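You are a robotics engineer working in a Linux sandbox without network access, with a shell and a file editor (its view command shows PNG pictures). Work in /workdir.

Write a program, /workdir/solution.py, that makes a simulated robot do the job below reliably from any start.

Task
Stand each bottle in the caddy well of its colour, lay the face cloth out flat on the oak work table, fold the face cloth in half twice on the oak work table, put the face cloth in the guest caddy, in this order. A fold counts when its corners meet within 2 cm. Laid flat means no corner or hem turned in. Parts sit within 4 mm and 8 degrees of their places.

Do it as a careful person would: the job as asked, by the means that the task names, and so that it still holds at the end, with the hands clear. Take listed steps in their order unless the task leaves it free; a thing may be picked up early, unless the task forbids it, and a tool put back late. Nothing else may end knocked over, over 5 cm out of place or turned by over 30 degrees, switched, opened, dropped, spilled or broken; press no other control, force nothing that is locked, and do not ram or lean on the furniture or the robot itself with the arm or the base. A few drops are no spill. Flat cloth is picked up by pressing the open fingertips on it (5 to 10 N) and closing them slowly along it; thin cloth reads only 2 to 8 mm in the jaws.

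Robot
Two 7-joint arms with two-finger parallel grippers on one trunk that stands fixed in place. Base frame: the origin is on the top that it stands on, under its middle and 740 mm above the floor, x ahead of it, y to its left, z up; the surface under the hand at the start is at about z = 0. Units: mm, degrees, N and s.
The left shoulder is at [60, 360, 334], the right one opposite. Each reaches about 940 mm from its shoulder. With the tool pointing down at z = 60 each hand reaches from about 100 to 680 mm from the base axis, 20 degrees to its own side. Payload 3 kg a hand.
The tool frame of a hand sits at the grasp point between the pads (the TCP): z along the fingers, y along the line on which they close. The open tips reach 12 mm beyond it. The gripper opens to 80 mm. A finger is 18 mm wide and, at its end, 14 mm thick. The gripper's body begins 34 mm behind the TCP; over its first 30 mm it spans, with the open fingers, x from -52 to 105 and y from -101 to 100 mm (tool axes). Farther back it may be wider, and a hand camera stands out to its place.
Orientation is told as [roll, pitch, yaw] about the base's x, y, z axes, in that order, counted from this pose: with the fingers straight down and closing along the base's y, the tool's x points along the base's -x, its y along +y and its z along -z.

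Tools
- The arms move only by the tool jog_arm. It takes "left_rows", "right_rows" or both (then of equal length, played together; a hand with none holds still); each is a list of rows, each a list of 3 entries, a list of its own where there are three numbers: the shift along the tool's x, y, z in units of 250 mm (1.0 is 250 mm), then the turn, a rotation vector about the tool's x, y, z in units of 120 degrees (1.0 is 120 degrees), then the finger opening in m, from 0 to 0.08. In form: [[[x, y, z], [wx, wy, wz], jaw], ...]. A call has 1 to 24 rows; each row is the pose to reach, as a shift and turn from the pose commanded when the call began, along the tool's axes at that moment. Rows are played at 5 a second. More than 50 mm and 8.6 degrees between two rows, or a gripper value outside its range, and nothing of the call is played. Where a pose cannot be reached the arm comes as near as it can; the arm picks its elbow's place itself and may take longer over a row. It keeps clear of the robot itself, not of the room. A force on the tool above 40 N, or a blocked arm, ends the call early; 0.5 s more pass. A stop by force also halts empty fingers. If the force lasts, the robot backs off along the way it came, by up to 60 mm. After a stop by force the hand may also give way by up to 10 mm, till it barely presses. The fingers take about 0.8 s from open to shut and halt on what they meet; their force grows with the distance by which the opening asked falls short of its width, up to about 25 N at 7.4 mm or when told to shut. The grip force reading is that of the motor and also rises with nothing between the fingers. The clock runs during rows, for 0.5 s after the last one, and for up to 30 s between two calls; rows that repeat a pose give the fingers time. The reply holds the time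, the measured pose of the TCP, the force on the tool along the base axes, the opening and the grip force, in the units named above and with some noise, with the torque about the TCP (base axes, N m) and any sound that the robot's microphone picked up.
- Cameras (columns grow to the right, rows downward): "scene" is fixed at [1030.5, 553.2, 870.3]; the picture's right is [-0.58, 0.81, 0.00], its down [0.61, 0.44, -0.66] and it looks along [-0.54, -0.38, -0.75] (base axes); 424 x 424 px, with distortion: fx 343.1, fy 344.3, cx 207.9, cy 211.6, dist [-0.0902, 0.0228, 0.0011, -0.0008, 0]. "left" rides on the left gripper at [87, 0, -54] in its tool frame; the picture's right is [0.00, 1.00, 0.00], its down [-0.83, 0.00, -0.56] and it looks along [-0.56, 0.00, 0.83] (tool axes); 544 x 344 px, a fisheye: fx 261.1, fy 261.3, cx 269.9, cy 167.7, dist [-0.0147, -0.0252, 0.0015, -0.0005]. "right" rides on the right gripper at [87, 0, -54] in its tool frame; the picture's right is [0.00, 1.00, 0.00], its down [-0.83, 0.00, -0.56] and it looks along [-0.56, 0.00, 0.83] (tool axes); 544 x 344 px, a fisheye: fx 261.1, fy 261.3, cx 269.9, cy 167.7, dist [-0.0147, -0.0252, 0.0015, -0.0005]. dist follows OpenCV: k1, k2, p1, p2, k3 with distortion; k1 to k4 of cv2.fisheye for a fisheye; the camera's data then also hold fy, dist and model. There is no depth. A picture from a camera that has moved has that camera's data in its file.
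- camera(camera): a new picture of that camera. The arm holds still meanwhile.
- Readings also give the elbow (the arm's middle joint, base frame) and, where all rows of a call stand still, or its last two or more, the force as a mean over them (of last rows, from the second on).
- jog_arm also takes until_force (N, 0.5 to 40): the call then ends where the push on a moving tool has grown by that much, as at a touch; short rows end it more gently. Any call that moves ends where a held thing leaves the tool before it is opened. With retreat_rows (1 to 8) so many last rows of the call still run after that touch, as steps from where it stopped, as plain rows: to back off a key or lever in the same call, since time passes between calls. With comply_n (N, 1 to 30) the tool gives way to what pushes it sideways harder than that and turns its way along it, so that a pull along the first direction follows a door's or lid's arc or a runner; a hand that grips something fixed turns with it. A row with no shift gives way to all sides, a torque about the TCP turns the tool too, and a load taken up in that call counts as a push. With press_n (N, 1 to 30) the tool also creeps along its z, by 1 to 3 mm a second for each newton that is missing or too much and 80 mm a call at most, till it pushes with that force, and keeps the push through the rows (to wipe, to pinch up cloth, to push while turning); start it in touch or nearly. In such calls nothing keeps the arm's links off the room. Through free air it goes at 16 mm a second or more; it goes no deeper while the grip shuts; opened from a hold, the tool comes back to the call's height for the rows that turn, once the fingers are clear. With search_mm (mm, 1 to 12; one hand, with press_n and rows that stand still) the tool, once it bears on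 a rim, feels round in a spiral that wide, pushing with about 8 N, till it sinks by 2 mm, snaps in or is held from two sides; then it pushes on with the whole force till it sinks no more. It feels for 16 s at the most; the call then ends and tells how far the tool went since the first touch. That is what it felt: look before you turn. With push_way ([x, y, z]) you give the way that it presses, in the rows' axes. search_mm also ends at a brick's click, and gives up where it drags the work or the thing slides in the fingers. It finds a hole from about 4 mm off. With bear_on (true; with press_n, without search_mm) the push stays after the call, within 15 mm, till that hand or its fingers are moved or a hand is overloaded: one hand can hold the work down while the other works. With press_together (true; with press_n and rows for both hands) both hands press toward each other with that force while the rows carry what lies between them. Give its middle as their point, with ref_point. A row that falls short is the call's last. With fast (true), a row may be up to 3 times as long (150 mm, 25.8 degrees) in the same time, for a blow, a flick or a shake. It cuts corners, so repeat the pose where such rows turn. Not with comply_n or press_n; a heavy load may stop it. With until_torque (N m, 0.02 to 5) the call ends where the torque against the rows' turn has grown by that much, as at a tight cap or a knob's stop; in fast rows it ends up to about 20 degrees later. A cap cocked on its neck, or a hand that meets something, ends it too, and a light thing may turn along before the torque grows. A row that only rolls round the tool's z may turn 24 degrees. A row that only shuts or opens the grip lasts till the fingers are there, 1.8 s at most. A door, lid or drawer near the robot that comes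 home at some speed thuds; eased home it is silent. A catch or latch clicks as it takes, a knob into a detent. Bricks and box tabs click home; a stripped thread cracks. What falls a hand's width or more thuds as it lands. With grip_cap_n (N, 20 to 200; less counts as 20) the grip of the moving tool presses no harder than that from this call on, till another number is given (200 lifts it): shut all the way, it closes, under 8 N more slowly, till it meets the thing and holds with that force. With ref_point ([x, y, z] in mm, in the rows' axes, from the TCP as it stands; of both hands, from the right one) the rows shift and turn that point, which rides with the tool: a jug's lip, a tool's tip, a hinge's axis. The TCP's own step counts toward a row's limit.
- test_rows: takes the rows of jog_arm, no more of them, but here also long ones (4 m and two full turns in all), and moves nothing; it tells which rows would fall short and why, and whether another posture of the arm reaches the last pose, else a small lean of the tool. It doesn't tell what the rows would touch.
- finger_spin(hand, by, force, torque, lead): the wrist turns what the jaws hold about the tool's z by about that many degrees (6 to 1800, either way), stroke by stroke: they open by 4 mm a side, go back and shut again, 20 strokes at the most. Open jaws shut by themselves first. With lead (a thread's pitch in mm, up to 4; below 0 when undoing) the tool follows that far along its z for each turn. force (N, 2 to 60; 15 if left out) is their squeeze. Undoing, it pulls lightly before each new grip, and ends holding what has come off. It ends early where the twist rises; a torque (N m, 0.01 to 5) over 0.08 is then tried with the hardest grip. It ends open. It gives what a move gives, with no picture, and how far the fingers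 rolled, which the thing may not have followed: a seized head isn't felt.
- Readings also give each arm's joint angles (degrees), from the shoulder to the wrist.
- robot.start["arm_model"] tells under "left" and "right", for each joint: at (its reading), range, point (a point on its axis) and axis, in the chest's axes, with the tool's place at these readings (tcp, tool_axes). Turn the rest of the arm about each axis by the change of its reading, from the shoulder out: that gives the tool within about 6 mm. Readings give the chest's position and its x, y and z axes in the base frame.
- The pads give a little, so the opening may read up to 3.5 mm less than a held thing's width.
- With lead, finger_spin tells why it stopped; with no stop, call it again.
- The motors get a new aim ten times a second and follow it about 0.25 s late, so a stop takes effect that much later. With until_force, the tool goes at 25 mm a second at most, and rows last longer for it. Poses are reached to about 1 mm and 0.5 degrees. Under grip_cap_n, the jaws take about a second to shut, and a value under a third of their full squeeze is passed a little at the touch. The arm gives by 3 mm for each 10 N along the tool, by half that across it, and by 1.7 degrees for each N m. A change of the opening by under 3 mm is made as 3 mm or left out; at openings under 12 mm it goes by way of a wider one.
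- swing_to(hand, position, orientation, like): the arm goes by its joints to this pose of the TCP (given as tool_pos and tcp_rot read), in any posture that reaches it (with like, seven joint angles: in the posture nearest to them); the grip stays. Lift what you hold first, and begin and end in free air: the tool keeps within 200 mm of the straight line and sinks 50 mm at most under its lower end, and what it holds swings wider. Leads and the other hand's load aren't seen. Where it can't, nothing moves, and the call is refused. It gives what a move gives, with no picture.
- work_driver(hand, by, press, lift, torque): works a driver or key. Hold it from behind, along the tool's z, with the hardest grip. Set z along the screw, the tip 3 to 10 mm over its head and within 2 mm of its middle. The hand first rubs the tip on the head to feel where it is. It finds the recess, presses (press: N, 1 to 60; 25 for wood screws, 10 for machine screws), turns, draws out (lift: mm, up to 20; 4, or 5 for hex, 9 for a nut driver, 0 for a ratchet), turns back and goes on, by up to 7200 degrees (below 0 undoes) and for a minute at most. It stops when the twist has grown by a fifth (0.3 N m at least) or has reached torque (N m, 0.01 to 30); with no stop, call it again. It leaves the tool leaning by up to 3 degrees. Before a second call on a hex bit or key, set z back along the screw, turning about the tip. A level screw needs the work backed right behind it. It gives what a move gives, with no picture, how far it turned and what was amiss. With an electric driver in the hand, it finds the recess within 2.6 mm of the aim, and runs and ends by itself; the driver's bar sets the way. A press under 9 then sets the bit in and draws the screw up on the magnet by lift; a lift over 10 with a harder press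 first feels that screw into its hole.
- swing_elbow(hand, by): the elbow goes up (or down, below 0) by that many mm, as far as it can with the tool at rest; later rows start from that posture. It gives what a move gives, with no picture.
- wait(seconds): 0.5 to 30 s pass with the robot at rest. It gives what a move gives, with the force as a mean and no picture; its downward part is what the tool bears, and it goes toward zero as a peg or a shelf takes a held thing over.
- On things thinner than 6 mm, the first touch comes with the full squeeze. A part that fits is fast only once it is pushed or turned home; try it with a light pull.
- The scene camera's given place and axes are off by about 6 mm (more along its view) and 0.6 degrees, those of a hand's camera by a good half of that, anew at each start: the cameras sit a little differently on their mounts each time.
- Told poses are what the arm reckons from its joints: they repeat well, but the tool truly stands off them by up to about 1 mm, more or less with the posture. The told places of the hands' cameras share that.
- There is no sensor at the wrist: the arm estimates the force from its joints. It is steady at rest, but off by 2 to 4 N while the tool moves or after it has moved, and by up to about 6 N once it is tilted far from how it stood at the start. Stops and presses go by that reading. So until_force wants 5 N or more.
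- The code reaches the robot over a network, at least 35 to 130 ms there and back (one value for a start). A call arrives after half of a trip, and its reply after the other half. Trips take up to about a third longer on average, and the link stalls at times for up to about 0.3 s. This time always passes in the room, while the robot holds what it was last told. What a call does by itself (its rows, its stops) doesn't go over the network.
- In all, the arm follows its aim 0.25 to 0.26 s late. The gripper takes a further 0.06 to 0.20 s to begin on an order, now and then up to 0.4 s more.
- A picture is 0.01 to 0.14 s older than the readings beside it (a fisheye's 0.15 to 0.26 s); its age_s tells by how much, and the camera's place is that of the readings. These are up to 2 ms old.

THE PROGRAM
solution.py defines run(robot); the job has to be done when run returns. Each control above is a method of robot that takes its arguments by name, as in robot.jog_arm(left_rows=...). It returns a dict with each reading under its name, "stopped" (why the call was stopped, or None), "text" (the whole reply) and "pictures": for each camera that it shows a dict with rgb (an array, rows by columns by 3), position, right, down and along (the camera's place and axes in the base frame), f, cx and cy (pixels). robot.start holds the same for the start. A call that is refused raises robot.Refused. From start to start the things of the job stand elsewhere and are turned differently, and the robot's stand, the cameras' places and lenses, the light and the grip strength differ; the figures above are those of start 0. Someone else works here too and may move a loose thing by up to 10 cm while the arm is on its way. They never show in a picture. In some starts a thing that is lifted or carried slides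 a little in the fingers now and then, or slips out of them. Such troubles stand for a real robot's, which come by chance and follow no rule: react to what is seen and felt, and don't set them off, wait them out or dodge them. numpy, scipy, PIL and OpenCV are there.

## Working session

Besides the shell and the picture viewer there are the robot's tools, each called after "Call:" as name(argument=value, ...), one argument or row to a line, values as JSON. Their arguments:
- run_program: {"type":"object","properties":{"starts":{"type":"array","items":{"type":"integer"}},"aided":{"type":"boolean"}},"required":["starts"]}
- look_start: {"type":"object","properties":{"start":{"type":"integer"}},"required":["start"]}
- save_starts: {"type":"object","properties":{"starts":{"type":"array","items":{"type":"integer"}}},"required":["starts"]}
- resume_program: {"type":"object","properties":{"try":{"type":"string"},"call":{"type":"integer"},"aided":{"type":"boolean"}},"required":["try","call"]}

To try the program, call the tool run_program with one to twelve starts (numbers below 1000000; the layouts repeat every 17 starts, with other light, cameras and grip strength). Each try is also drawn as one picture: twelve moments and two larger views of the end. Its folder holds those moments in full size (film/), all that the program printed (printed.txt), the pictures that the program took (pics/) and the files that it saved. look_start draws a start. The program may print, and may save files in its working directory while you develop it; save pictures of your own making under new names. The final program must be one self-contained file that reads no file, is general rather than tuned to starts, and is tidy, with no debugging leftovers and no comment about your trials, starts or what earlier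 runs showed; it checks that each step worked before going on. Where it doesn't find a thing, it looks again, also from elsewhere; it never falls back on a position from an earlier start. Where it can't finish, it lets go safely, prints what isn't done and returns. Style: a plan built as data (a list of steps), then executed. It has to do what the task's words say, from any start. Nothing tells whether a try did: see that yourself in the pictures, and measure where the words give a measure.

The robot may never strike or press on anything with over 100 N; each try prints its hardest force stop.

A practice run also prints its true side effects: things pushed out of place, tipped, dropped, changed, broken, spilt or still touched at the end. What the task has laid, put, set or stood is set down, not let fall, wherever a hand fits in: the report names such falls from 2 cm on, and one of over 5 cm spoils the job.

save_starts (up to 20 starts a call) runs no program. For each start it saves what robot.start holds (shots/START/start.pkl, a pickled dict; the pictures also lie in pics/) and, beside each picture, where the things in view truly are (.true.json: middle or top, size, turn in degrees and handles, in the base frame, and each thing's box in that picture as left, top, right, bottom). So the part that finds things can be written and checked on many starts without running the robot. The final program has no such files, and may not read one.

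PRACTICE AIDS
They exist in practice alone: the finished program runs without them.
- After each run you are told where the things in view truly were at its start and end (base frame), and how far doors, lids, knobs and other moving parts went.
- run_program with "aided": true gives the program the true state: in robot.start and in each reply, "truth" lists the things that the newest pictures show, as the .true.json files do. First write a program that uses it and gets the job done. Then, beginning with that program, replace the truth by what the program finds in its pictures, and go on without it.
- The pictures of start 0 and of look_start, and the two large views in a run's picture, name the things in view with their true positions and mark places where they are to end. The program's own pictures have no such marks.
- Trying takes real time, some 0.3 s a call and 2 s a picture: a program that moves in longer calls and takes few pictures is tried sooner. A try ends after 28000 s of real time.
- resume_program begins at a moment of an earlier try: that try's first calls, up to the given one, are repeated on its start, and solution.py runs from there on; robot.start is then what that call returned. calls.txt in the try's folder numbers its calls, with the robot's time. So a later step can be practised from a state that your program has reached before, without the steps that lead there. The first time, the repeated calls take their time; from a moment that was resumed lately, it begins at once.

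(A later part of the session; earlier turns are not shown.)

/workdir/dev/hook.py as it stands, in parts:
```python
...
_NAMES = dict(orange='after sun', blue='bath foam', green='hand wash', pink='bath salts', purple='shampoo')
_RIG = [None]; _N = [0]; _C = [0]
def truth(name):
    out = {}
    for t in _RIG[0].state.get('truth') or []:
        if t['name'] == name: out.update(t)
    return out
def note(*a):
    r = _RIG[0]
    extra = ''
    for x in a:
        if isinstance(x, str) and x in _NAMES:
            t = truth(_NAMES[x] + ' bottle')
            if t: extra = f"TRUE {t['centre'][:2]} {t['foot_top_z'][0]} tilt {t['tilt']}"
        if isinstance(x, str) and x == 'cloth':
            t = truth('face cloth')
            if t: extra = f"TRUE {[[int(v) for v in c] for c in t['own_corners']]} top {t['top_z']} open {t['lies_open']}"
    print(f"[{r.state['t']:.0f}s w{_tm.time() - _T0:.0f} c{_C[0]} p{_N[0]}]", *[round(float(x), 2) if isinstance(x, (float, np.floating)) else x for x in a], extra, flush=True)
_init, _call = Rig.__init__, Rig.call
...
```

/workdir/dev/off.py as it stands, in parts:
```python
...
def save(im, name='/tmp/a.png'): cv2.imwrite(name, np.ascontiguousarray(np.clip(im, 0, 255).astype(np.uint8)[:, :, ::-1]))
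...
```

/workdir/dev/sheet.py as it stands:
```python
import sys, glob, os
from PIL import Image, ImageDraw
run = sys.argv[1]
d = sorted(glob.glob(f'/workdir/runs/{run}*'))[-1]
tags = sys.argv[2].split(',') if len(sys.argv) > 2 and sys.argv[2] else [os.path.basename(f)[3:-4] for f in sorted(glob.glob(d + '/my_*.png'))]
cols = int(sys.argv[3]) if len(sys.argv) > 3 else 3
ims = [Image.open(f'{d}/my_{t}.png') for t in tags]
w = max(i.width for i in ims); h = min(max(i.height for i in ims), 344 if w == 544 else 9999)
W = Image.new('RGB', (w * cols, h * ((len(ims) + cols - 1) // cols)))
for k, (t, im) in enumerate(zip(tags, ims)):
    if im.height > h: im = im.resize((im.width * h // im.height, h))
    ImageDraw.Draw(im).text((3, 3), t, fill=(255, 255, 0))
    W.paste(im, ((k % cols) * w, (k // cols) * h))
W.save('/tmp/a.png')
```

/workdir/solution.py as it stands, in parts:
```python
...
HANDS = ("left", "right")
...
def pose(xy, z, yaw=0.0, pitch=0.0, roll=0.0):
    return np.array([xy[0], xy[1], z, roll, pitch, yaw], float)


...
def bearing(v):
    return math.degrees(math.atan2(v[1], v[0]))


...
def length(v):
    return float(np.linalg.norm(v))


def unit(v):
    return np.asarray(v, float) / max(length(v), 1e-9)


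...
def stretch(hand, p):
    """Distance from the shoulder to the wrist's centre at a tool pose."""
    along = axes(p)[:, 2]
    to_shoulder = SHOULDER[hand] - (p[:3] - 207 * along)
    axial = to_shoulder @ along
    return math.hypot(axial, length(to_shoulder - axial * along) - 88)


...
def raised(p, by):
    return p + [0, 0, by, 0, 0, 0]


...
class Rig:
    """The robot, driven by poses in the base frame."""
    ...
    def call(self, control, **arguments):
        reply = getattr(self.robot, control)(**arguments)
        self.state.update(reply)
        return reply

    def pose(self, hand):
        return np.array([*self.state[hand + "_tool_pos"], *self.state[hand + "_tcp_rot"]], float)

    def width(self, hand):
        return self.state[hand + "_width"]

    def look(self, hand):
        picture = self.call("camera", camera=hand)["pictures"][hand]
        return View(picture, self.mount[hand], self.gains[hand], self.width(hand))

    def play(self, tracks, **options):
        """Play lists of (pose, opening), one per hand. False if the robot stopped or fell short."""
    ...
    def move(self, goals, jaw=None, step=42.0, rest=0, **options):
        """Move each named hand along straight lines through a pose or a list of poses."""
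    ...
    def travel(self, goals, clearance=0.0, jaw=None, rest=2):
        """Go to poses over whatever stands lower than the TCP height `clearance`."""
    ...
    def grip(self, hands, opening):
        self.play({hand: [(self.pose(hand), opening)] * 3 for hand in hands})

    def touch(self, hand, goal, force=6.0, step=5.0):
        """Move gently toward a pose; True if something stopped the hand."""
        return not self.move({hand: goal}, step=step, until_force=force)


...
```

View /tmp/a.png

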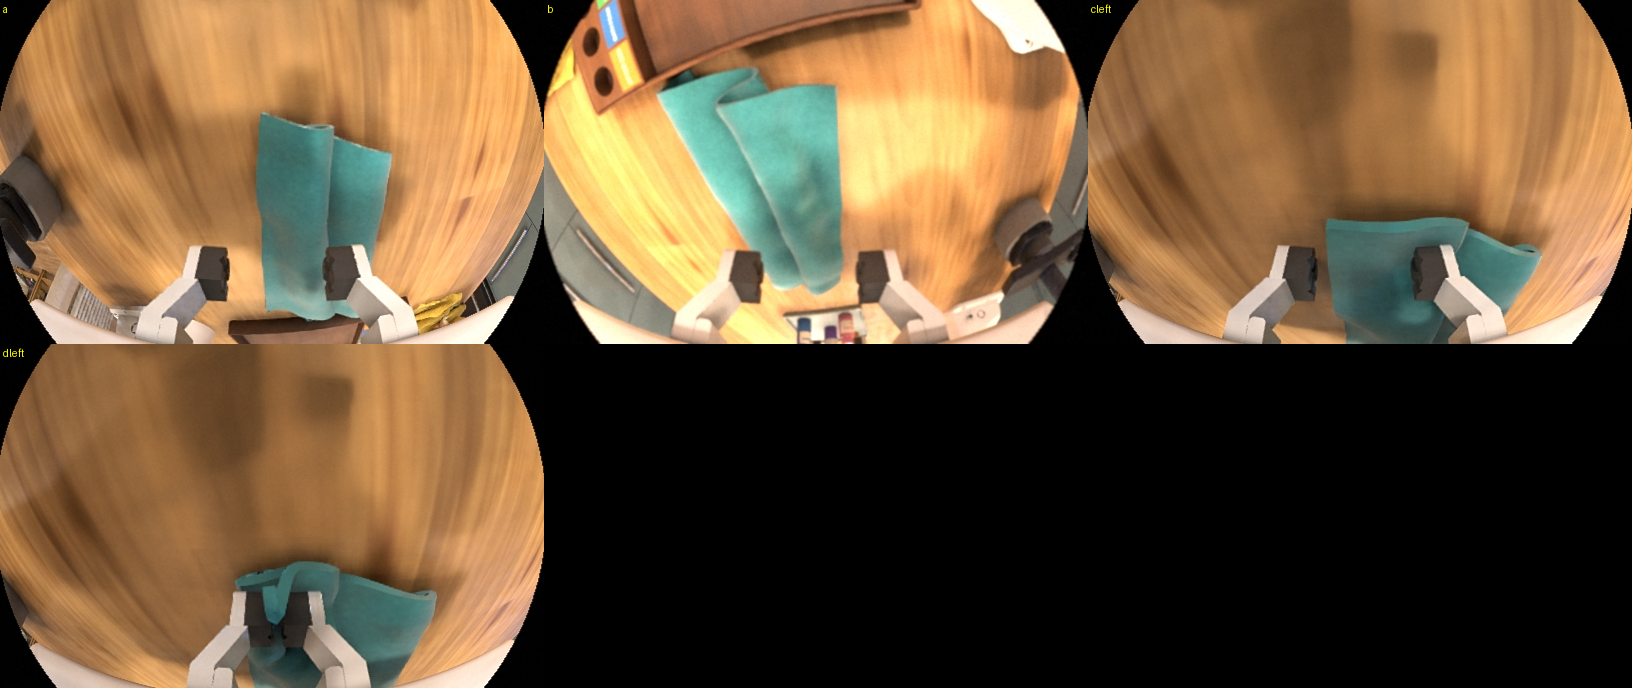

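```bash
cd /workdir; python3 - <<'E'
s=open('dev/hook.py').read()
s=s.replace("extra, flush=True)","extra, file=_LOG, flush=True)").replace("_RIG = [None]","_LOG = open('log.txt', 'w')\n_RIG = [None]")
open('dev/hook.py','w').write(s)
E
cat > dev/cl.py <<'E'
import os
def snap(r, cam='scene', tag=''):
    r.call('camera', camera=cam); note(tag, 'cloth')
    return np.array(truth('face cloth')['own_corners'], float)
def pinch(r, goals, opening=40, force=7, z0=22, step=4):
    r.travel({h: pose(g, 70, g[5], g[4]) for h, g in goals.items()}, 100, jaw=opening, rest=0)
    r.move({h: pose(g, z0 + 15, g[5], g[4]) for h, g in goals.items()})
    for h, g in goals.items():
        r.touch(h, pose(g, 8, g[5], g[4]), 6, 4)
        note('touch', h, r.pose(h), r.state[h + '_force'])
    r.play({h: [(r.pose(h), opening)] * 4 + [(r.pose(h), j) for j in np.arange(opening - step, -step, -step)] + [(r.pose(h), 0)] * 2 for h in goals}, press_n=force)
    for h in goals: note('pinched', h, r.pose(h), r.width(h), r.state[h + '_force'])
E
cat > dev/c1.py <<'E'
def run(robot):
    r = Rig(robot); note(os.getcwd())
    r.travel({'left': pose((420, 200), 250, -90), 'right': pose((420, -200), 250, 90)}, 200, jaw=40)
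    c = snap(r, 'scene'); c = snap(r, 'left')
    L, R = c[1, :2], c[2, :2]
    along = unit(L - R); inward = np.array([along[1], -along[0]])
    yaw = bearing(along)
    var = int(abs(c[1, 0])) % 2
    inset = 8
    gl = pose(L - 18 * along + inset * inward, 0, yaw - 180)
    gr = pose(R + 18 * along + inset * inward, 0, yaw)
    note('stretch', stretch('left', raised(gl, 15)), stretch('right', raised(gr, 15)))
    pinch(r, {'left': gl, 'right': gr})
    r.look('left'); r.look('right')
    span = length(gl[:2] - gr[:2]); yc = truth('oak work table')['top'][1] + 25
    def both(x, z, s=span): return {'left': pose((x, yc + s / 2), z, -90), 'right': pose((x, yc - s / 2), z, 90)}
    r.move({h: raised(r.pose(h), 100) for h in HANDS}, step=25); snap(r, tag='100')
    r.move(both(400, 340), step=25, rest=5); snap(r, tag='hang'); r.look('left')
    note(r.width('left'), r.width('right'))
    way = [both(370, 320), both(380, 290), both(440, 220), both(520, 140), both(600, 60), both(640, 25)]
    for k in (slice(0, 3), slice(3, 6)):
        r.move({h: [w[h] for w in way[k]] for h in HANDS}, step=20, rest=2); snap(r, tag='lay')
    r.look('left')
    r.grip(HANDS, 40); snap(r, tag='open')
    r.move({h: raised(r.pose(h), 60) for h in HANDS})
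    r.move({'left': pose((420, 450), 300, -90), 'right': pose((480, yc - 40), 300, 90)}, rest=2); snap(r, 'right', 'flat')
E
cat > dev/mk.sh <<'E'
#!/bin/bash
cd /workdir; { cat src/*.py dev/hook.py; for n in "$@"; do cat dev/$n.py; done; } > solution.py; python3 -m py_compile solution.py
E
dev/mk.sh cl c1
```

```text
(no output)
```

Call:
run_program(
  starts=[0,14,16],
  aided=true,
)

```text
start 0: the program ran to its end; ended at 43 s after 25 calls; force stops 0; side effects: none; picture: runs/010_start0/film.png
truly, at the start (base frame, mm): after sun bottle middle [363.0, 375.0, 44.0], turned -102.0 degrees; bath foam bottle middle [443.0, 255.0, 44.0], turned -93.0 degrees; hand wash bottle middle [504.0, 411.0, 39.0], turned 60.0 degrees; bath salts bottle middle [363.0, 255.0, 37.0], turned -75.0 degrees; shampoo bottle middle [403.0, 315.0, 44.0], turned -66.0 degrees; face cloth middle [416.0, -17.0, 12.0], its own corners [[471.0, 97.0, 3.0], [387.0, 151.0, 3.0], [327.0, -131.0, 10.0], [445.0, -185.0, 3.0]], 43% lying open; oak work table top [353.0, 0.0, 0.0], turned -90.0 degrees; guest caddy top [340.0, -325.0, 5.0], turned -90.0 degrees; toiletries tray middle [403.0, 315.0, 6.0], turned -90.0 degrees; yellow t-shirt middle [641.0, -371.0, 32.0], its own corners (two of the hem, then the upper outer ends) [[562.0, -376.0, 1.0], [634.0, -367.0, 1.0], [690.0, -469.0, 1.0], [586.0, -294.0, 1.0]], the middle of its top edge [725.0, -393.0, 5.0], 20% lying open
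truly, at the end (base frame, mm): after sun bottle middle [363.0, 375.0, 44.0], turned -102.0 degrees; bath foam bottle middle [443.0, 255.0, 44.0], turned -93.0 degrees; hand wash bottle middle [504.0, 411.0, 39.0], turned 60.0 degrees; bath salts bottle middle [363.0, 255.0, 37.0], turned -75.0 degrees; shampoo bottle middle [403.0, 315.0, 44.0], turned -66.0 degrees; face cloth middle [513.0, 30.0, 3.0], its own corners [[375.0, 189.0, 3.0], [670.0, 172.0, 5.0], [655.0, -119.0, 3.0], [355.0, -110.0, 3.0]], 100% lying open; oak work table top [353.0, 0.0, 0.0], turned -90.0 degrees; guest caddy top [340.0, -325.0, 5.0], turned -90.0 degrees; toiletries tray middle [403.0, 315.0, 6.0], turned -90.0 degrees; guest caddy middle [378.0, -325.0, 14.0], turned -90.0 degrees

start 14: the program ran to its end; ended at 45 s after 25 calls; force stops 0; side effects: none; picture: runs/010_start14/film.png
truly, at the start (base frame, mm): after sun bottle middle [325.0, 373.0, 44.0], turned -96.0 degrees; bath foam bottle middle [416.0, 261.0, 44.0], turned -87.0 degrees; hand wash bottle middle [432.0, 456.0, 39.0], turned 152.0 degrees; bath salts bottle middle [337.0, 253.0, 37.0], turned -69.0 degrees; shampoo bottle middle [371.0, 317.0, 44.0], turned -60.0 degrees; face cloth middle [378.0, -9.0, 12.0], its own corners [[415.0, 112.0, 3.0], [324.0, 153.0, 3.0], [307.0, -135.0, 10.0], [432.0, -171.0, 3.0]], 43% lying open; oak work table top [303.0, 0.0, 0.0], turned -90.0 degrees; guest caddy top [290.0, -325.0, 5.0], turned -90.0 degrees; toiletries tray middle [371.0, 317.0, 6.0], turned -84.0 degrees
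truly, at the end (base frame, mm): after sun bottle middle [325.0, 373.0, 44.0], turned -96.0 degrees; bath foam bottle middle [416.0, 261.0, 44.0], turned -87.0 degrees; hand wash bottle middle [432.0, 456.0, 39.0], turned 152.0 degrees; bath salts bottle middle [337.0, 253.0, 37.0], turned -69.0 degrees; shampoo bottle middle [371.0, 317.0, 44.0], turned -60.0 degrees; face cloth middle [518.0, 26.0, 3.0], its own corners [[375.0, 183.0, 3.0], [671.0, 173.0, 5.0], [661.0, -120.0, 3.0], [364.0, -116.0, 3.0]], 100% lying open; oak work table top [303.0, 0.0, 0.0], turned -90.0 degrees; guest caddy top [290.0, -325.0, 5.0], turned -90.0 degrees; toiletries tray middle [371.0, 317.0, 6.0], turned -84.0 degrees; guest caddy middle [328.0, -325.0, 14.0], turned -90.0 degrees

start 16: the program ran to its end; ended at 36 s after 25 calls; force stops 0; side effects: none; picture: runs/010_start16/film.png
truly, at the start (base frame, mm): after sun bottle middle [306.0, 375.0, 44.0], turned -101.0 degrees; bath foam bottle middle [388.0, 257.0, 44.0], turned -92.0 degrees; hand wash bottle middle [454.0, 372.0, 39.0], turned -108.0 degrees; bath salts bottle middle [308.0, 255.0, 37.0], turned -74.0 degrees; shampoo bottle middle [347.0, 316.0, 44.0], turned -65.0 degrees; face cloth middle [375.0, -4.0, 12.0], its own corners [[428.0, 111.0, 3.0], [343.0, 164.0, 3.0], [288.0, -119.0, 10.0], [407.0, -172.0, 3.0]], 42% lying open; oak work table top [303.0, 0.0, 0.0], turned -90.0 degrees; guest caddy top [290.0, -325.0, 5.0], turned -90.0 degrees; toiletries tray middle [347.0, 316.0, 6.0], turned -89.0 degrees
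truly, at the end (base frame, mm): after sun bottle middle [306.0, 375.0, 44.0], turned -101.0 degrees; bath foam bottle middle [388.0, 257.0, 44.0], turned -92.0 degrees; hand wash bottle middle [454.0, 372.0, 39.0], turned -108.0 degrees; bath salts bottle middle [308.0, 255.0, 37.0], turned -74.0 degrees; shampoo bottle middle [347.0, 316.0, 44.0], turned -65.0 degrees; face cloth middle [515.0, 27.0, 3.0], its own corners [[373.0, 184.0, 3.0], [668.0, 173.0, 9.0], [658.0, -121.0, 3.0], [359.0, -115.0, 3.0]], 100% lying open; oak work table top [303.0, 0.0, 0.0], turned -90.0 degrees; guest caddy top [290.0, -325.0, 5.0], turned -90.0 degrees; toiletries tray middle [347.0, 316.0, 6.0], turned -89.0 degrees; guest caddy middle [328.0, -325.0, 14.0], turned -90.0 degrees
```

```bash
cd /workdir; cut -c1-260 runs/010_start0/log.txt; grep '!' runs/010_start1*/log.txt | cut -c1-300; python3 dev/sheet.py 010_start0 p003,p004,p006,p007,p009,p010,p011,p012 3
```

```text
[0s w0 c0 p0] /workdir/runs/010_start0 
[4s w7 c2 p1]  cloth TRUE [[471, 97, 3], [387, 151, 3], [327, -131, 10], [445, -185, 3]] top 32.0 open 0.43
[4s w8 c3 p2]  cloth TRUE [[471, 97, 3], [387, 151, 3], [327, -131, 10], [445, -185, 3]] top 32.0 open 0.43
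[4s w8 c3 p2] stretch 333.51 304.3 
[9s w19 c6 p2] touch left [ 391.6  131.3   22.1    0.2    0.1 -101.9] [0.0, 0.6, 3.5] 
[11s w27 c7 p2] touch right [ 338.8 -115.2   17.5   -0.3   -0.2   78. ] [-1.4, -0.1, 2.3] 
[25s w74 c8 p2] pinched left [ 392.3  130.7   21.3    0.5    0.1 -101.7] 6.1 [1.1, -1.1, 7.0] 
[25s w74 c8 p2] pinched right [ 339.  -115.    15.7   -0.2   -0.5   78.2] 2.9 [0.3, 0.6, 6.9] 
[27s w85 c12 p5] 100 cloth TRUE [[472, 97, 5], [392, 141, 124], [336, -130, 114], [444, -184, 3]] top 124.0 open 0.42
[30s w98 c14 p6] hang cloth TRUE [[410, 184, 62], [401, 161, 347], [400, -117, 341], [412, -112, 40]] top 347.0 open 0.12
[30s w99 c15 p7] 4.4 2.7 
[33s w111 c17 p8] lay cloth TRUE [[367, 186, 3], [440, 160, 227], [440, -116, 222], [349, -111, 3]] top 227.0 open 0.34
[37s w131 c19 p9] lay cloth TRUE [[375, 189, 3], [639, 162, 30], [640, -116, 26], [355, -110, 3]] top 30.0 open 0.97
[39s w140 c22 p11] open cloth TRUE [[375, 189, 3], [658, 170, 27], [655, -119, 3], [355, -110, 3]] top 27.0 open 1.0
[43s w148 c25 p12] flat cloth TRUE [[375, 189, 3], [670, 172, 5], [655, -119, 3], [355, -110, 3]] top 11.0 open 1.0
```

View /tmp/a.png

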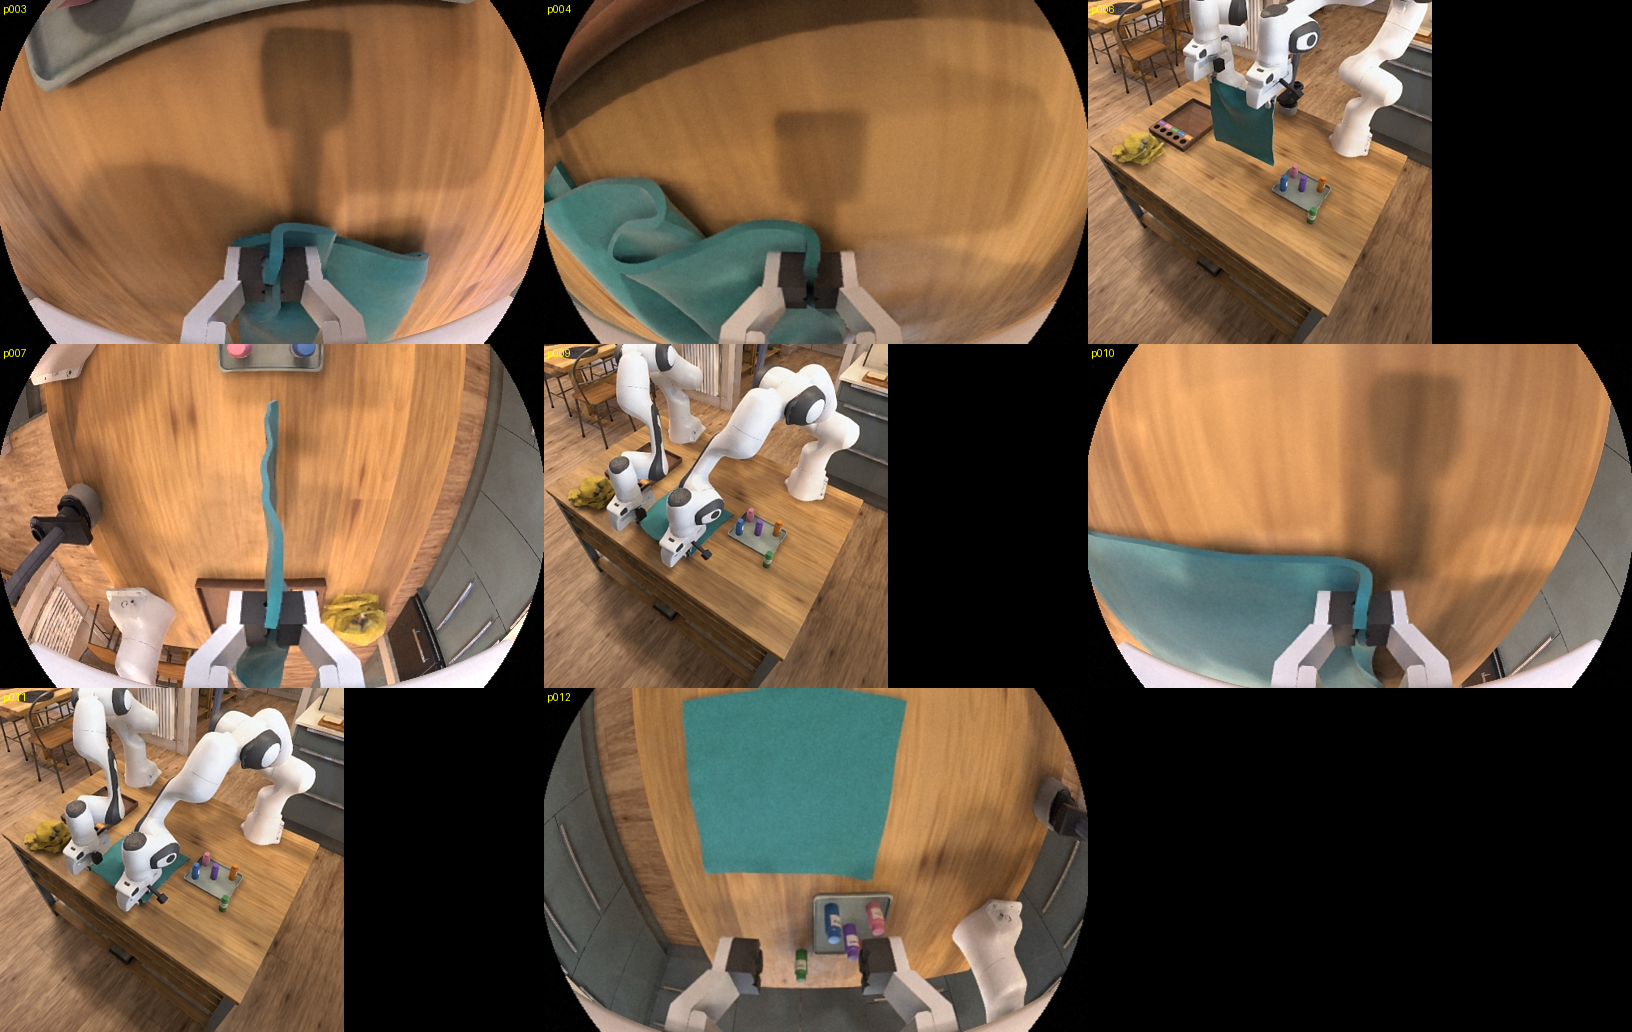

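```bash
cd /workdir; cat > dev/cl.py <<'E'
import os
START = int(os.getcwd().split('start')[-1].split('_')[0]) if 'start' in os.getcwd() else 0
def snap(r, cam='scene', tag=''):
    r.call('camera', camera=cam); note(tag, 'cloth')
    return np.array(truth('face cloth')['own_corners'], float)
def wz(g, z): return np.array([g[0], g[1], z, *g[3:]])
def pinch(r, goals, opening=40, force=7, z0=22, step=8):
    r.travel({h: wz(g, 70) for h, g in goals.items()}, 100, jaw=opening, rest=0)
    r.move({h: wz(g, z0 + 10) for h, g in goals.items()})
    for h, g in goals.items():
        r.touch(h, wz(g, 8), 6, 4)
        note('touch', h, r.pose(h), r.state[h + '_force'])
    r.play({h: [(r.pose(h), opening)] * 4 + [(r.pose(h), j) for j in np.arange(opening - step, -step, -step)] + [(r.pose(h), 0)] * 1 for h in goals}, press_n=force)
    for h in goals: note('pinched', h, r.pose(h), r.width(h), r.state[h + '_force'])
def hem_grips(L, R, inward, inset=8, side=18):
    along = unit(L - R); yaw = bearing(along); n = np.array([along[1], -along[0]]) * inward
    return {'left': pose(L - side * along + inset * n, 0, yaw - 180), 'right': pose(R + side * along + inset * n, 0, yaw)}
def spread(r):
    r.travel({'left': pose((420, 200), 250, -90), 'right': pose((420, -200), 250, 90)}, 200, jaw=40)
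    c = snap(r, 'left')
    g = hem_grips(c[1, :2], c[2, :2], 1)
    pinch(r, g)
    span = length(g['left'][:2] - g['right'][:2]); yc = truth('oak work table')['top'][1] + 25
    def both(x, z, s=span): return {'left': pose((x, yc + s / 2), z, -90), 'right': pose((x, yc - s / 2), z, 90)}
    r.move({h: raised(r.pose(h), 100) for h in HANDS}, step=25)
    r.move(both(400, 340), step=25, rest=5)
    way = [both(370, 320), both(380, 290), both(440, 220), both(520, 140), both(600, 60), both(640, 22)]
    r.move({h: [w[h] for w in way] for h in HANDS}, step=25, rest=2)
    r.grip(HANDS, 50)
    r.move({h: r.pose(h) + [15, 0, 70, 0, 0, 0] for h in HANDS}, rest=2)
    return snap(r, 'right', 'flat')
def arc(a, b, height, n=14):
    t = np.linspace(0, 1, n + 1)[1:, None]
    s = 0.5 * t + 0.25 * (1 - np.cos(np.pi * t))
    return a + (b - a) * s + np.sin(np.pi * t) * np.array([0, 0, height, 0, 0, 0])
def fold1(r, c, short=20, height=80, z=24):
    g = hem_grips(c[1, :2], c[2, :2], -1); e = hem_grips(c[0, :2], c[3, :2], 1, short)
    pinch(r, g, z0=15)
    r.move({h: arc(r.pose(h), wz(e[h], z), height) for h in HANDS}, rest=2)
    snap(r, 'left', 'over')
    r.grip(HANDS, 56)
    r.move({h: r.pose(h) + [-10, 0, 70, 0, 0, 0] for h in HANDS}, rest=2)
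    c = snap(r, 'right', 'fold1'); note('gap', c[1] - c[0], c[2] - c[3])
    return c
E
cat > dev/c2.py <<'E'
def run(robot):
    r = Rig(robot)
    opening, inset, tilt, force = [(40, 8, 0, 7), (40, 8, 10, 7), (60, 12, 8, 10), (50, 4, 0, 15), (60, 40, 0, 10), (70, 15, 14, 10)][START // 17 % 6]
    flat = spread(r)
    c = fold1(r, flat)
    r.travel({'left': pose((600, 420), 200, -90)}, 120)
    u = unit(flat[1, :2] - flat[0, :2]); v = unit(flat[0, :2] - flat[3, :2])
    a = c[0, :2] + 72 * u; b = c[3, :2] + 72 * u
    yaw = bearing(v) - 90
    pinch(r, {'right': pose(a - inset * v, 0, yaw, 0, -tilt)}, opening, force, z0=28)
    r.look('right')
    way = arc(r.pose('right'), pose(b + 20 * v, 36, yaw), 80)
    r.move({'right': way[:5]}, rest=2); snap(r, 'right', 'mid'); snap(r)
    r.move({'right': way[5:]}, rest=2); snap(r, 'right', 'end')
    r.grip(['right'], 70)
    r.move({'right': r.pose('right') + [0, -10, 70, 0, 0, 0]}, rest=2)
    r.move({'right': pose(b + 75 * v, 170, yaw)}, rest=2)
    c = snap(r, 'right', 'fold2')
E
dev/mk.sh cl c2
```

```text
(no output)
```

Call:
run_program(
  starts=[0,17,34,51,68,85],
  aided=true,
)

```text
start 0: the program ran to its end; ended at 77 s after 38 calls; force stops 0; side effects: none; picture: runs/011_start0/film.png
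truly, at the start (base frame, mm): after sun bottle middle [363.0, 375.0, 44.0], turned -102.0 degrees; bath foam bottle middle [443.0, 255.0, 44.0], turned -93.0 degrees; hand wash bottle middle [504.0, 411.0, 39.0], turned 60.0 degrees; bath salts bottle middle [363.0, 255.0, 37.0], turned -75.0 degrees; shampoo bottle middle [403.0, 315.0, 44.0], turned -66.0 degrees; face cloth middle [416.0, -17.0, 12.0], its own corners [[471.0, 97.0, 3.0], [387.0, 151.0, 3.0], [327.0, -131.0, 10.0], [445.0, -185.0, 3.0]], 43% lying open; oak work table top [353.0, 0.0, 0.0], turned -90.0 degrees; guest caddy top [340.0, -325.0, 5.0], turned -90.0 degrees; toiletries tray middle [403.0, 315.0, 6.0], turned -90.0 degrees; yellow t-shirt middle [641.0, -371.0, 32.0], its own corners (two of the hem, then the upper outer ends) [[562.0, -376.0, 1.0], [634.0, -367.0, 1.0], [690.0, -469.0, 1.0], [586.0, -294.0, 1.0]], the middle of its top edge [725.0, -393.0, 5.0], 20% lying open
truly, at the end (base frame, mm): bath foam bottle middle [443.0, 255.0, 44.0], turned -93.0 degrees; hand wash bottle middle [504.0, 411.0, 39.0], turned 60.0 degrees; bath salts bottle middle [363.0, 255.0, 37.0], turned -75.0 degrees; shampoo bottle middle [403.0, 315.0, 44.0], turned -66.0 degrees; face cloth middle [439.0, -15.0, 11.0], its own corners [[337.0, 63.0, 3.0], [369.0, -100.0, 14.0], [366.0, -98.0, 9.0], [368.0, -96.0, 3.0]], 35% lying open; oak work table top [353.0, 0.0, 0.0], turned -90.0 degrees; guest caddy top [340.0, -325.0, 5.0], turned -90.0 degrees; toiletries tray middle [403.0, 315.0, 6.0], turned -90.0 degrees; guest caddy middle [378.0, -325.0, 14.0], turned -90.0 degrees; clock case tray middle [553.0, -90.0, -180.0], turned -90.0 degrees; yellow t-shirt middle [641.0, -371.0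, 32.0], its own corners (two of the hem, then the upper outer ends) [[562.0, -376.0, 1.0], [634.0, -367.0, 1.0], [690.0, -469.0, 1.0], [586.0, -294.0, 1.0]], the middle of its top edge [725.0, -393.0, 5.0], 20% lying open

start 17: the program ran to its end; ended at 81 s after 38 calls; force stops 0; side effects: none; picture: runs/011_start17/film.png
truly, at the start (base frame, mm): after sun bottle middle [363.0, 375.0, 44.0], turned -102.0 degrees; bath foam bottle middle [443.0, 255.0, 44.0], turned -93.0 degrees; hand wash bottle middle [504.0, 411.0, 39.0], turned 60.0 degrees; bath salts bottle middle [363.0, 255.0, 37.0], turned -75.0 degrees; shampoo bottle middle [403.0, 315.0, 44.0], turned -66.0 degrees; face cloth middle [416.0, -17.0, 12.0], its own corners [[471.0, 97.0, 3.0], [387.0, 151.0, 3.0], [327.0, -131.0, 10.0], [445.0, -185.0, 3.0]], 43% lying open; oak work table top [353.0, 0.0, 0.0], turned -90.0 degrees; guest caddy top [340.0, -325.0, 5.0], turned -90.0 degrees; toiletries tray middle [403.0, 315.0, 6.0], turned -90.0 degrees; yellow t-shirt middle [641.0, -371.0, 32.0], its own corners (two of the hem, then the upper outer ends) [[562.0, -376.0, 1.0], [634.0, -367.0, 1.0], [690.0, -469.0, 1.0], [586.0, -294.0, 1.0]], the middle of its top edge [725.0, -393.0, 5.0], 20% lying open
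truly, at the end (base frame, mm): after sun bottle middle [363.0, 375.0, 44.0], turned -102.0 degrees; bath foam bottle middle [443.0, 255.0, 44.0], turned -93.0 degrees; hand wash bottle middle [504.0, 411.0, 39.0], turned 60.0 degrees; bath salts bottle middle [363.0, 255.0, 37.0], turned -75.0 degrees; shampoo bottle middle [403.0, 315.0, 44.0], turned -66.0 degrees; face cloth middle [469.0, -48.0, 14.0], its own corners [[407.0, -117.0, 26.0], [397.0, -125.0, 6.0], [392.0, -107.0, 8.0], [399.0, -113.0, 3.0]], 28% lying open; oak work table top [353.0, 0.0, 0.0], turned -90.0 degrees; guest caddy top [340.0, -325.0, 5.0], turned -90.0 degrees; toiletries tray middle [403.0, 315.0, 6.0], turned -90.0 degrees; guest caddy middle [378.0, -325.0, 14.0], turned -90.0 degrees; clock case tray middle [553.0, -90.0, -180.0], turned -90.0 degrees; case ring middle [637.0, -40.0, -170.0], turned -90.0 degrees; yellow t-shirt middle [641.0, -371.0, 32.0], its own corners (two of the hem, then the upper outer ends) [[562.0, -376.0, 1.0], [634.0, -367.0, 1.0], [690.0, -469.0, 1.0], [586.0, -294.0, 1.0]], the middle of its top edge [725.0, -393.0, 5.0], 20% lying open

start 34: the program ran to its end; ended at 76 s after 38 calls; force stops 0; side effects: none; picture: runs/011_start34/film.png
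truly, at the start (base frame, mm): after sun bottle middle [363.0, 375.0, 44.0], turned -102.0 degrees; bath foam bottle middle [443.0, 255.0, 44.0], turned -93.0 degrees; hand wash bottle middle [504.0, 411.0, 39.0], turned 60.0 degrees; bath salts bottle middle [363.0, 255.0, 37.0], turned -75.0 degrees; shampoo bottle middle [403.0, 315.0, 44.0], turned -66.0 degrees; face cloth middle [416.0, -17.0, 12.0], its own corners [[471.0, 97.0, 3.0], [387.0, 151.0, 3.0], [327.0, -131.0, 10.0], [445.0, -185.0, 3.0]], 43% lying open; oak work table top [353.0, 0.0, 0.0], turned -90.0 degrees; guest caddy top [340.0, -325.0, 5.0], turned -90.0 degrees; toiletries tray middle [403.0, 315.0, 6.0], turned -90.0 degrees
truly, at the end (base frame, mm): after sun bottle middle [363.0, 375.0, 44.0], turned -102.0 degrees; bath foam bottle middle [443.0, 255.0, 44.0], turned -93.0 degrees; hand wash bottle middle [504.0, 411.0, 39.0], turned 60.0 degrees; bath salts bottle middle [363.0, 255.0, 37.0], turned -75.0 degrees; shampoo bottle middle [403.0, 315.0, 44.0], turned -66.0 degrees; face cloth middle [464.0, -39.0, 14.0], its own corners [[402.0, -115.0, 20.0], [389.0, -125.0, 3.0], [385.0, -85.0, 8.0], [392.0, -90.0, 3.0]], 29% lying open; oak work table top [353.0, 0.0, 0.0], turned -90.0 degrees; guest caddy top [340.0, -325.0, 5.0], turned -90.0 degrees; toiletries tray middle [403.0, 315.0, 6.0], turned -90.0 degrees; guest caddy middle [378.0, -325.0, 14.0], turned -90.0 degrees; yellow t-shirt middle [641.0, -371.0, 32.0], its own corners (two of the hem, then the upper outer ends) [[562.0, -376.0, 1.0], [634.0, -367.0, 1.0], [690.0, -469.0, 1.0], [586.0, -294.0, 1.0]], the middle of its top edge [725.0, -393.0, 5.0], 20% lying open

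start 51: the program ran to its end; ended at 75 s after 38 calls; force stops 0; side effects: none; picture: runs/011_start51/film.png
truly, at the start (base frame, mm): after sun bottle middle [363.0, 375.0, 44.0], turned -102.0 degrees; bath foam bottle middle [443.0, 255.0, 44.0], turned -93.0 degrees; hand wash bottle middle [504.0, 411.0, 39.0], turned 60.0 degrees; bath salts bottle middle [363.0, 255.0, 37.0], turned -75.0 degrees; shampoo bottle middle [403.0, 315.0, 44.0], turned -66.0 degrees; face cloth middle [416.0, -17.0, 12.0], its own corners [[471.0, 97.0, 3.0], [387.0, 151.0, 3.0], [327.0, -131.0, 10.0], [445.0, -185.0, 3.0]], 43% lying open; oak work table top [353.0, 0.0, 0.0], turned -90.0 degrees; guest caddy top [340.0, -325.0, 5.0], turned -90.0 degrees; toiletries tray middle [403.0, 315.0, 6.0], turned -90.0 degrees; yellow t-shirt middle [641.0, -371.0, 32.0], its own corners (two of the hem, then the upper outer ends) [[562.0, -376.0, 1.0], [634.0, -367.0, 1.0], [690.0, -469.0, 1.0], [586.0, -294.0, 1.0]], the middle of its top edge [725.0, -393.0, 5.0], 20% lying open; guest caddy middle [378.0, -325.0, 14.0], turned -90.0 degrees
truly, at the end (base frame, mm): bath foam bottle middle [443.0, 255.0, 44.0], turned -93.0 degrees; hand wash bottle middle [504.0, 411.0, 39.0], turned 60.0 degrees; bath salts bottle middle [363.0, 255.0, 37.0], turned -75.0 degrees; shampoo bottle middle [403.0, 315.0, 44.0], turned -66.0 degrees; face cloth middle [456.0, -15.0, 13.0], its own corners [[347.0, 25.0, 3.0], [428.0, -84.0, 14.0], [387.0, -90.0, 14.0], [394.0, -97.0, 3.0]], 33% lying open; oak work table top [353.0, 0.0, 0.0], turned -90.0 degrees; guest caddy top [340.0, -325.0, 5.0], turned -90.0 degrees; toiletries tray middle [403.0, 315.0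, 6.0], turned -90.0 degrees; guest caddy middle [378.0, -325.0, 14.0], turned -90.0 degrees; yellow t-shirt middle [641.0, -371.0, 32.0], its own corners (two of the hem, then the upper outer ends) [[562.0, -376.0, 1.0], [634.0, -367.0, 1.0], [690.0, -469.0, 1.0], [586.0, -294.0, 1.0]], the middle of its top edge [725.0, -393.0, 5.0], 20% lying open

start 68: the program ran to its end; ended at 80 s after 38 calls; force stops 0; side effects: none; picture: runs/011_start68/film.png
truly, at the start (base frame, mm): after sun bottle middle [363.0, 375.0, 44.0], turned -102.0 degrees; bath foam bottle middle [443.0, 255.0, 44.0], turned -93.0 degrees; hand wash bottle middle [504.0, 411.0, 39.0], turned 60.0 degrees; bath salts bottle middle [363.0, 255.0, 37.0], turned -75.0 degrees; shampoo bottle middle [403.0, 315.0, 44.0], turned -66.0 degrees; face cloth middle [416.0, -17.0, 12.0], its own corners [[471.0, 97.0, 3.0], [387.0, 151.0, 3.0], [327.0, -131.0, 10.0], [445.0, -185.0, 3.0]], 43% lying open; oak work table top [353.0, 0.0, 0.0], turned -90.0 degrees; guest caddy top [340.0, -325.0, 5.0], turned -90.0 degrees; toiletries tray middle [403.0, 315.0, 6.0], turned -90.0 degrees
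truly, at the end (base frame, mm): after sun bottle middle [363.0, 375.0, 44.0], turned -102.0 degrees; bath foam bottle middle [443.0, 255.0, 44.0], turned -93.0 degrees; hand wash bottle middle [504.0, 411.0, 39.0], turned 60.0 degrees; bath salts bottle middle [363.0, 255.0, 37.0], turned -75.0 degrees; shampoo bottle middle [403.0, 315.0, 44.0], turned -66.0 degrees; face cloth middle [467.0, -44.0, 12.0], its own corners [[406.0, -137.0, 13.0], [406.0, -158.0, 3.0], [380.0, -70.0, 10.0], [399.0, -79.0, 3.0]], 33% lying open; oak work table top [353.0, 0.0, 0.0], turned -90.0 degrees; guest caddy top [340.0, -325.0, 5.0], turned -90.0 degrees; toiletries tray middle [403.0, 315.0, 6.0], turned -90.0 degrees; guest caddy middle [378.0, -325.0, 14.0], turned -90.0 degrees; yellow t-shirt middle [641.0, -371.0, 32.0], its own corners (two of the hem, then the upper outer ends) [[562.0, -376.0, 1.0], [634.0, -367.0, 1.0], [690.0, -469.0, 1.0], [586.0, -294.0, 1.0]], the middle of its top edge [725.0, -393.0, 5.0], 20% lying open

start 85: the program ran to its end; ended at 75 s after 38 calls; force stops 0; side effects: none; picture: runs/011_start85/film.png
truly, at the start (base frame, mm): after sun bottle middle [363.0, 375.0, 44.0], turned -102.0 degrees; bath foam bottle middle [443.0, 255.0, 44.0], turned -93.0 degrees; hand wash bottle middle [504.0, 411.0, 39.0], turned 60.0 degrees; bath salts bottle middle [363.0, 255.0, 37.0], turned -75.0 degrees; shampoo bottle middle [403.0, 315.0, 44.0], turned -66.0 degrees; face cloth middle [416.0, -17.0, 12.0], its own corners [[471.0, 97.0, 3.0], [387.0, 151.0, 3.0], [327.0, -130.0, 10.0], [445.0, -185.0, 3.0]], 43% lying open; oak work table top [353.0, 0.0, 0.0], turned -90.0 degrees; guest caddy top [341.0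, -325.0, 5.0], turned -90.0 degrees; toiletries tray middle [403.0, 315.0, 6.0], turned -90.0 degrees; guest caddy middle [378.0, -325.0, 14.0], turned -90.0 degrees; yellow t-shirt middle [641.0, -371.0, 32.0], its own corners (two of the hem, then the upper outer ends) [[562.0, -375.0, 1.0], [634.0, -367.0, 1.0], [690.0, -469.0, 1.0], [586.0, -294.0, 1.0]], the middle of its top edge [725.0, -393.0, 5.0], 20% lying open
truly, at the end (base frame, mm): after sun bottle middle [363.0, 375.0, 44.0], turned -102.0 degrees; bath foam bottle middle [443.0, 255.0, 44.0], turned -93.0 degrees; hand wash bottle middle [504.0, 411.0, 39.0], turned 60.0 degrees; bath salts bottle middle [363.0, 255.0, 37.0], turned -75.0 degrees; shampoo bottle middle [403.0, 315.0, 44.0], turned -66.0 degrees; face cloth middle [451.0, -21.0, 12.0], its own corners [[347.0, 41.0, 3.0], [389.0, -106.0, 14.0], [384.0, -111.0, 9.0], [387.0, -108.0, 3.0]], 34% lying open; oak work table top [353.0, 0.0, 0.0], turned -90.0 degrees; guest caddy top [341.0, -325.0, 5.0], turned -90.0 degrees; toiletries tray middle [403.0, 315.0, 6.0], turned -90.0 degrees; guest caddy middle [378.0, -325.0, 14.0], turned -90.0 degrees; yellow t-shirt middle [641.0, -371.0, 32.0], its own corners (two of the hem, then the upper outer ends) [[562.0, -375.0, 1.0], [634.0, -367.0, 1.0], [690.0, -469.0, 1.0], [586.0, -294.0, 1.0]], the middle of its top edge [725.0, -393.0, 5.0], 20% lying open
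```

```bash
cd /workdir; cat > dev/multi.py <<'E'
import sys, glob, os
from PIL import Image, ImageDraw
run, tags = sys.argv[1], sys.argv[2].split(',')
sc = float(sys.argv[3]) if len(sys.argv) > 3 else 0.75
ds = sorted(glob.glob(f'/workdir/runs/{run}*'), key=lambda d: int(d.split('start')[-1].split('_')[0]))
if len(sys.argv) > 4: ds = [d for d in ds if d.split('start')[-1] in sys.argv[4].split(',')]
w, h = int(480 * sc), int(344 * sc)
W = Image.new('RGB', (w * len(tags), h * len(ds)))
for i, d in enumerate(ds):
    for j, t in enumerate(tags):
        f = f'{d}/my_p{int(t):03d}.png'
        if not os.path.exists(f): continue
        im = Image.open(f)
        im = im.crop((32, 0, 512, 344)).resize((w, h), Image.LANCZOS) if im.width == 544 else im.resize((h, h))
        ImageDraw.Draw(im).text((3, 3), d.split('/')[-1] + ' ' + t, fill=(255, 255, 0))
        W.paste(im, (j * w, i * h))
W.save('/tmp/a.png')
E
for s in 0 17 34 51 68 85; do echo $s; grep -E "flat|fold1|gap|!" runs/011_start$s/log.txt | cut -c1-200; grep -E "touch|pinched" runs/011_start$s/log.txt | tail -2; done; python3 dev/multi.py 011 4,5,6,8,9 0.7
```

```text
0
[32s w132 c13 p2] flat cloth TRUE [[376, 187, 3], [671, 171, 6], [658, -120, 5], [359, -113, 3]] top 12.0 open 1.0
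[54s w210 c23 p4] fold1 cloth TRUE [[409, 189, 3], [404, 188, 19], [367, -108, 15], [368, -107, 3]] top 24.0 open 0.52
[54s w210 c23 p4] gap [-5. -1. 16.] [-1. -1. 12.] 
[64s w227 c27 p4] touch right [480.5 177.7  19.7  -0.2  -0.1  -3. ] [-0.2, -0.9, 5.1] 
[67s w238 c28 p4] pinched right [481.9 177.8  20.3  -0.1  -0.2  -3. ] 5.5 [2.9, -0.3, 7.5] 
17
[33s w134 c13 p2] flat cloth TRUE [[375, 180, 3], [672, 172, 7], [664, -122, 3], [365, -119, 3]] top 11.0 open 1.0
[54s w206 c23 p4] fold1 cloth TRUE [[409, 178, 3], [401, 177, 18], [396, -116, 10], [403, -122, 3]] top 23.0 open 0.52
[54s w206 c23 p4] gap [-8. -1. 15.] [-7.  6.  7.] 
[63s w220 c27 p4] touch right [480.5 167.8  18.3  -9.8   0.   -2. ] [0.2, 0.2, 0.3] 
[71s w248 c28 p4] pinched right [481.1 168.1  17.7 -10.   -0.3  -1.8] 7.8 [0.6, -0.7, 6.8] 
34
[32s w135 c13 p2] flat cloth TRUE [[378, 191, 3], [672, 171, 5], [653, -121, 5], [355, -107, 3]] top 11.0 open 1.0
[53s w216 c23 p4] fold1 cloth TRUE [[411, 190, 3], [405, 188, 22], [385, -105, 9], [392, -110, 3]] top 23.0 open 0.51
[53s w216 c23 p4] gap [-6. -2. 19.] [-7.  5.  6.] 
[62s w231 c27 p4] touch right [482.2 173.6  18.2  -7.9  -0.1  -4.7] [0.1, 2.6, 0.0] 
[67s w249 c28 p4] pinched right [482.4 172.8  16.5  -7.8  -0.3  -4.8] 12.6 [-1.7, -1.8, 11.0] 
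51
[31s w132 c13 p2] flat cloth TRUE [[376, 188, 3], [671, 172, 6], [656, -120, 4], [357, -110, 3]] top 12.0 open 1.0
[47s w186 c23 p4] fold1 cloth TRUE [[409, 187, 3], [403, 187, 21], [389, -107, 14], [396, -113, 3]] top 23.0 open 0.51
[47s w186 c23 p4] gap [-6.  0. 18.] [-7.  6. 11.] 
[57s w202 c27 p4] touch right [481.4 179.5  19.5   0.   -0.3  -3.5] [-0.5, -0.2, 3.1] 
[65s w232 c28 p4] pinched right [482.8 180.7  18.1   0.2  -0.5  -3.5] 3.8 [-1.4, -4.0, 15.0] 
68
[34s w136 c13 p2] flat cloth TRUE [[374, 177, 3], [669, 173, 6], [667, -120, 3], [369, -123, 3]] top 12.0 open 1.0
[56s w205 c23 p4] fold1 cloth TRUE [[405, 177, 3], [404, 179, 18], [386, -115, 12], [404, -122, 3]] top 23.0 open 0.53
[56s w205 c23 p4] gap [-1.  2. 15.] [-18.   7.   9.] 
[69s w237 c28 p4] ! jog_arm ['stopped in row 9 (right hand): the held thing left the tool; the commanded pose is now the measured one'] 
[66s w222 c27 p4] touch right [476.8 136.   19.5   0.    0.   -1. ] [-0.1, 0.3, 2.5] 
[69s w237 c28 p4] pinched right [477.3 137.3  19.4  -0.4  -0.1  -0.9] 20.1 [-1.2, 0.8, 3.4] 
85
[13s w35 c7 p1] ! jog_arm ['stopped in row 8 (left hand): the held thing left the tool; the commanded pose is now the measured one'] 
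[26s w106 c13 p2] flat cloth TRUE [[375, 189, 3], [670, 169, 6], [652, -121, 6], [353, -109, 3]] top 12.0 open 1.0
[47s w178 c23 p4] fold1 cloth TRUE [[409, 189, 3], [401, 184, 21], [384, -111, 12], [387, -108, 3]] top 22.0 open 0.51
[47s w178 c23 p4] gap [-8. -5. 18.] [-3. -3.  9.] 
[56s w189 c27 p4] touch right [479.1 169.1  23.8 -14.   -0.2  -4.1] [1.1, 0.7, -0.5] 
[65s w218 c28 p4] pinched right [480.  167.7  17.3 -14.   -0.3  -4.1] 3.8 [-0.7, 0.2, 10.1] 
```

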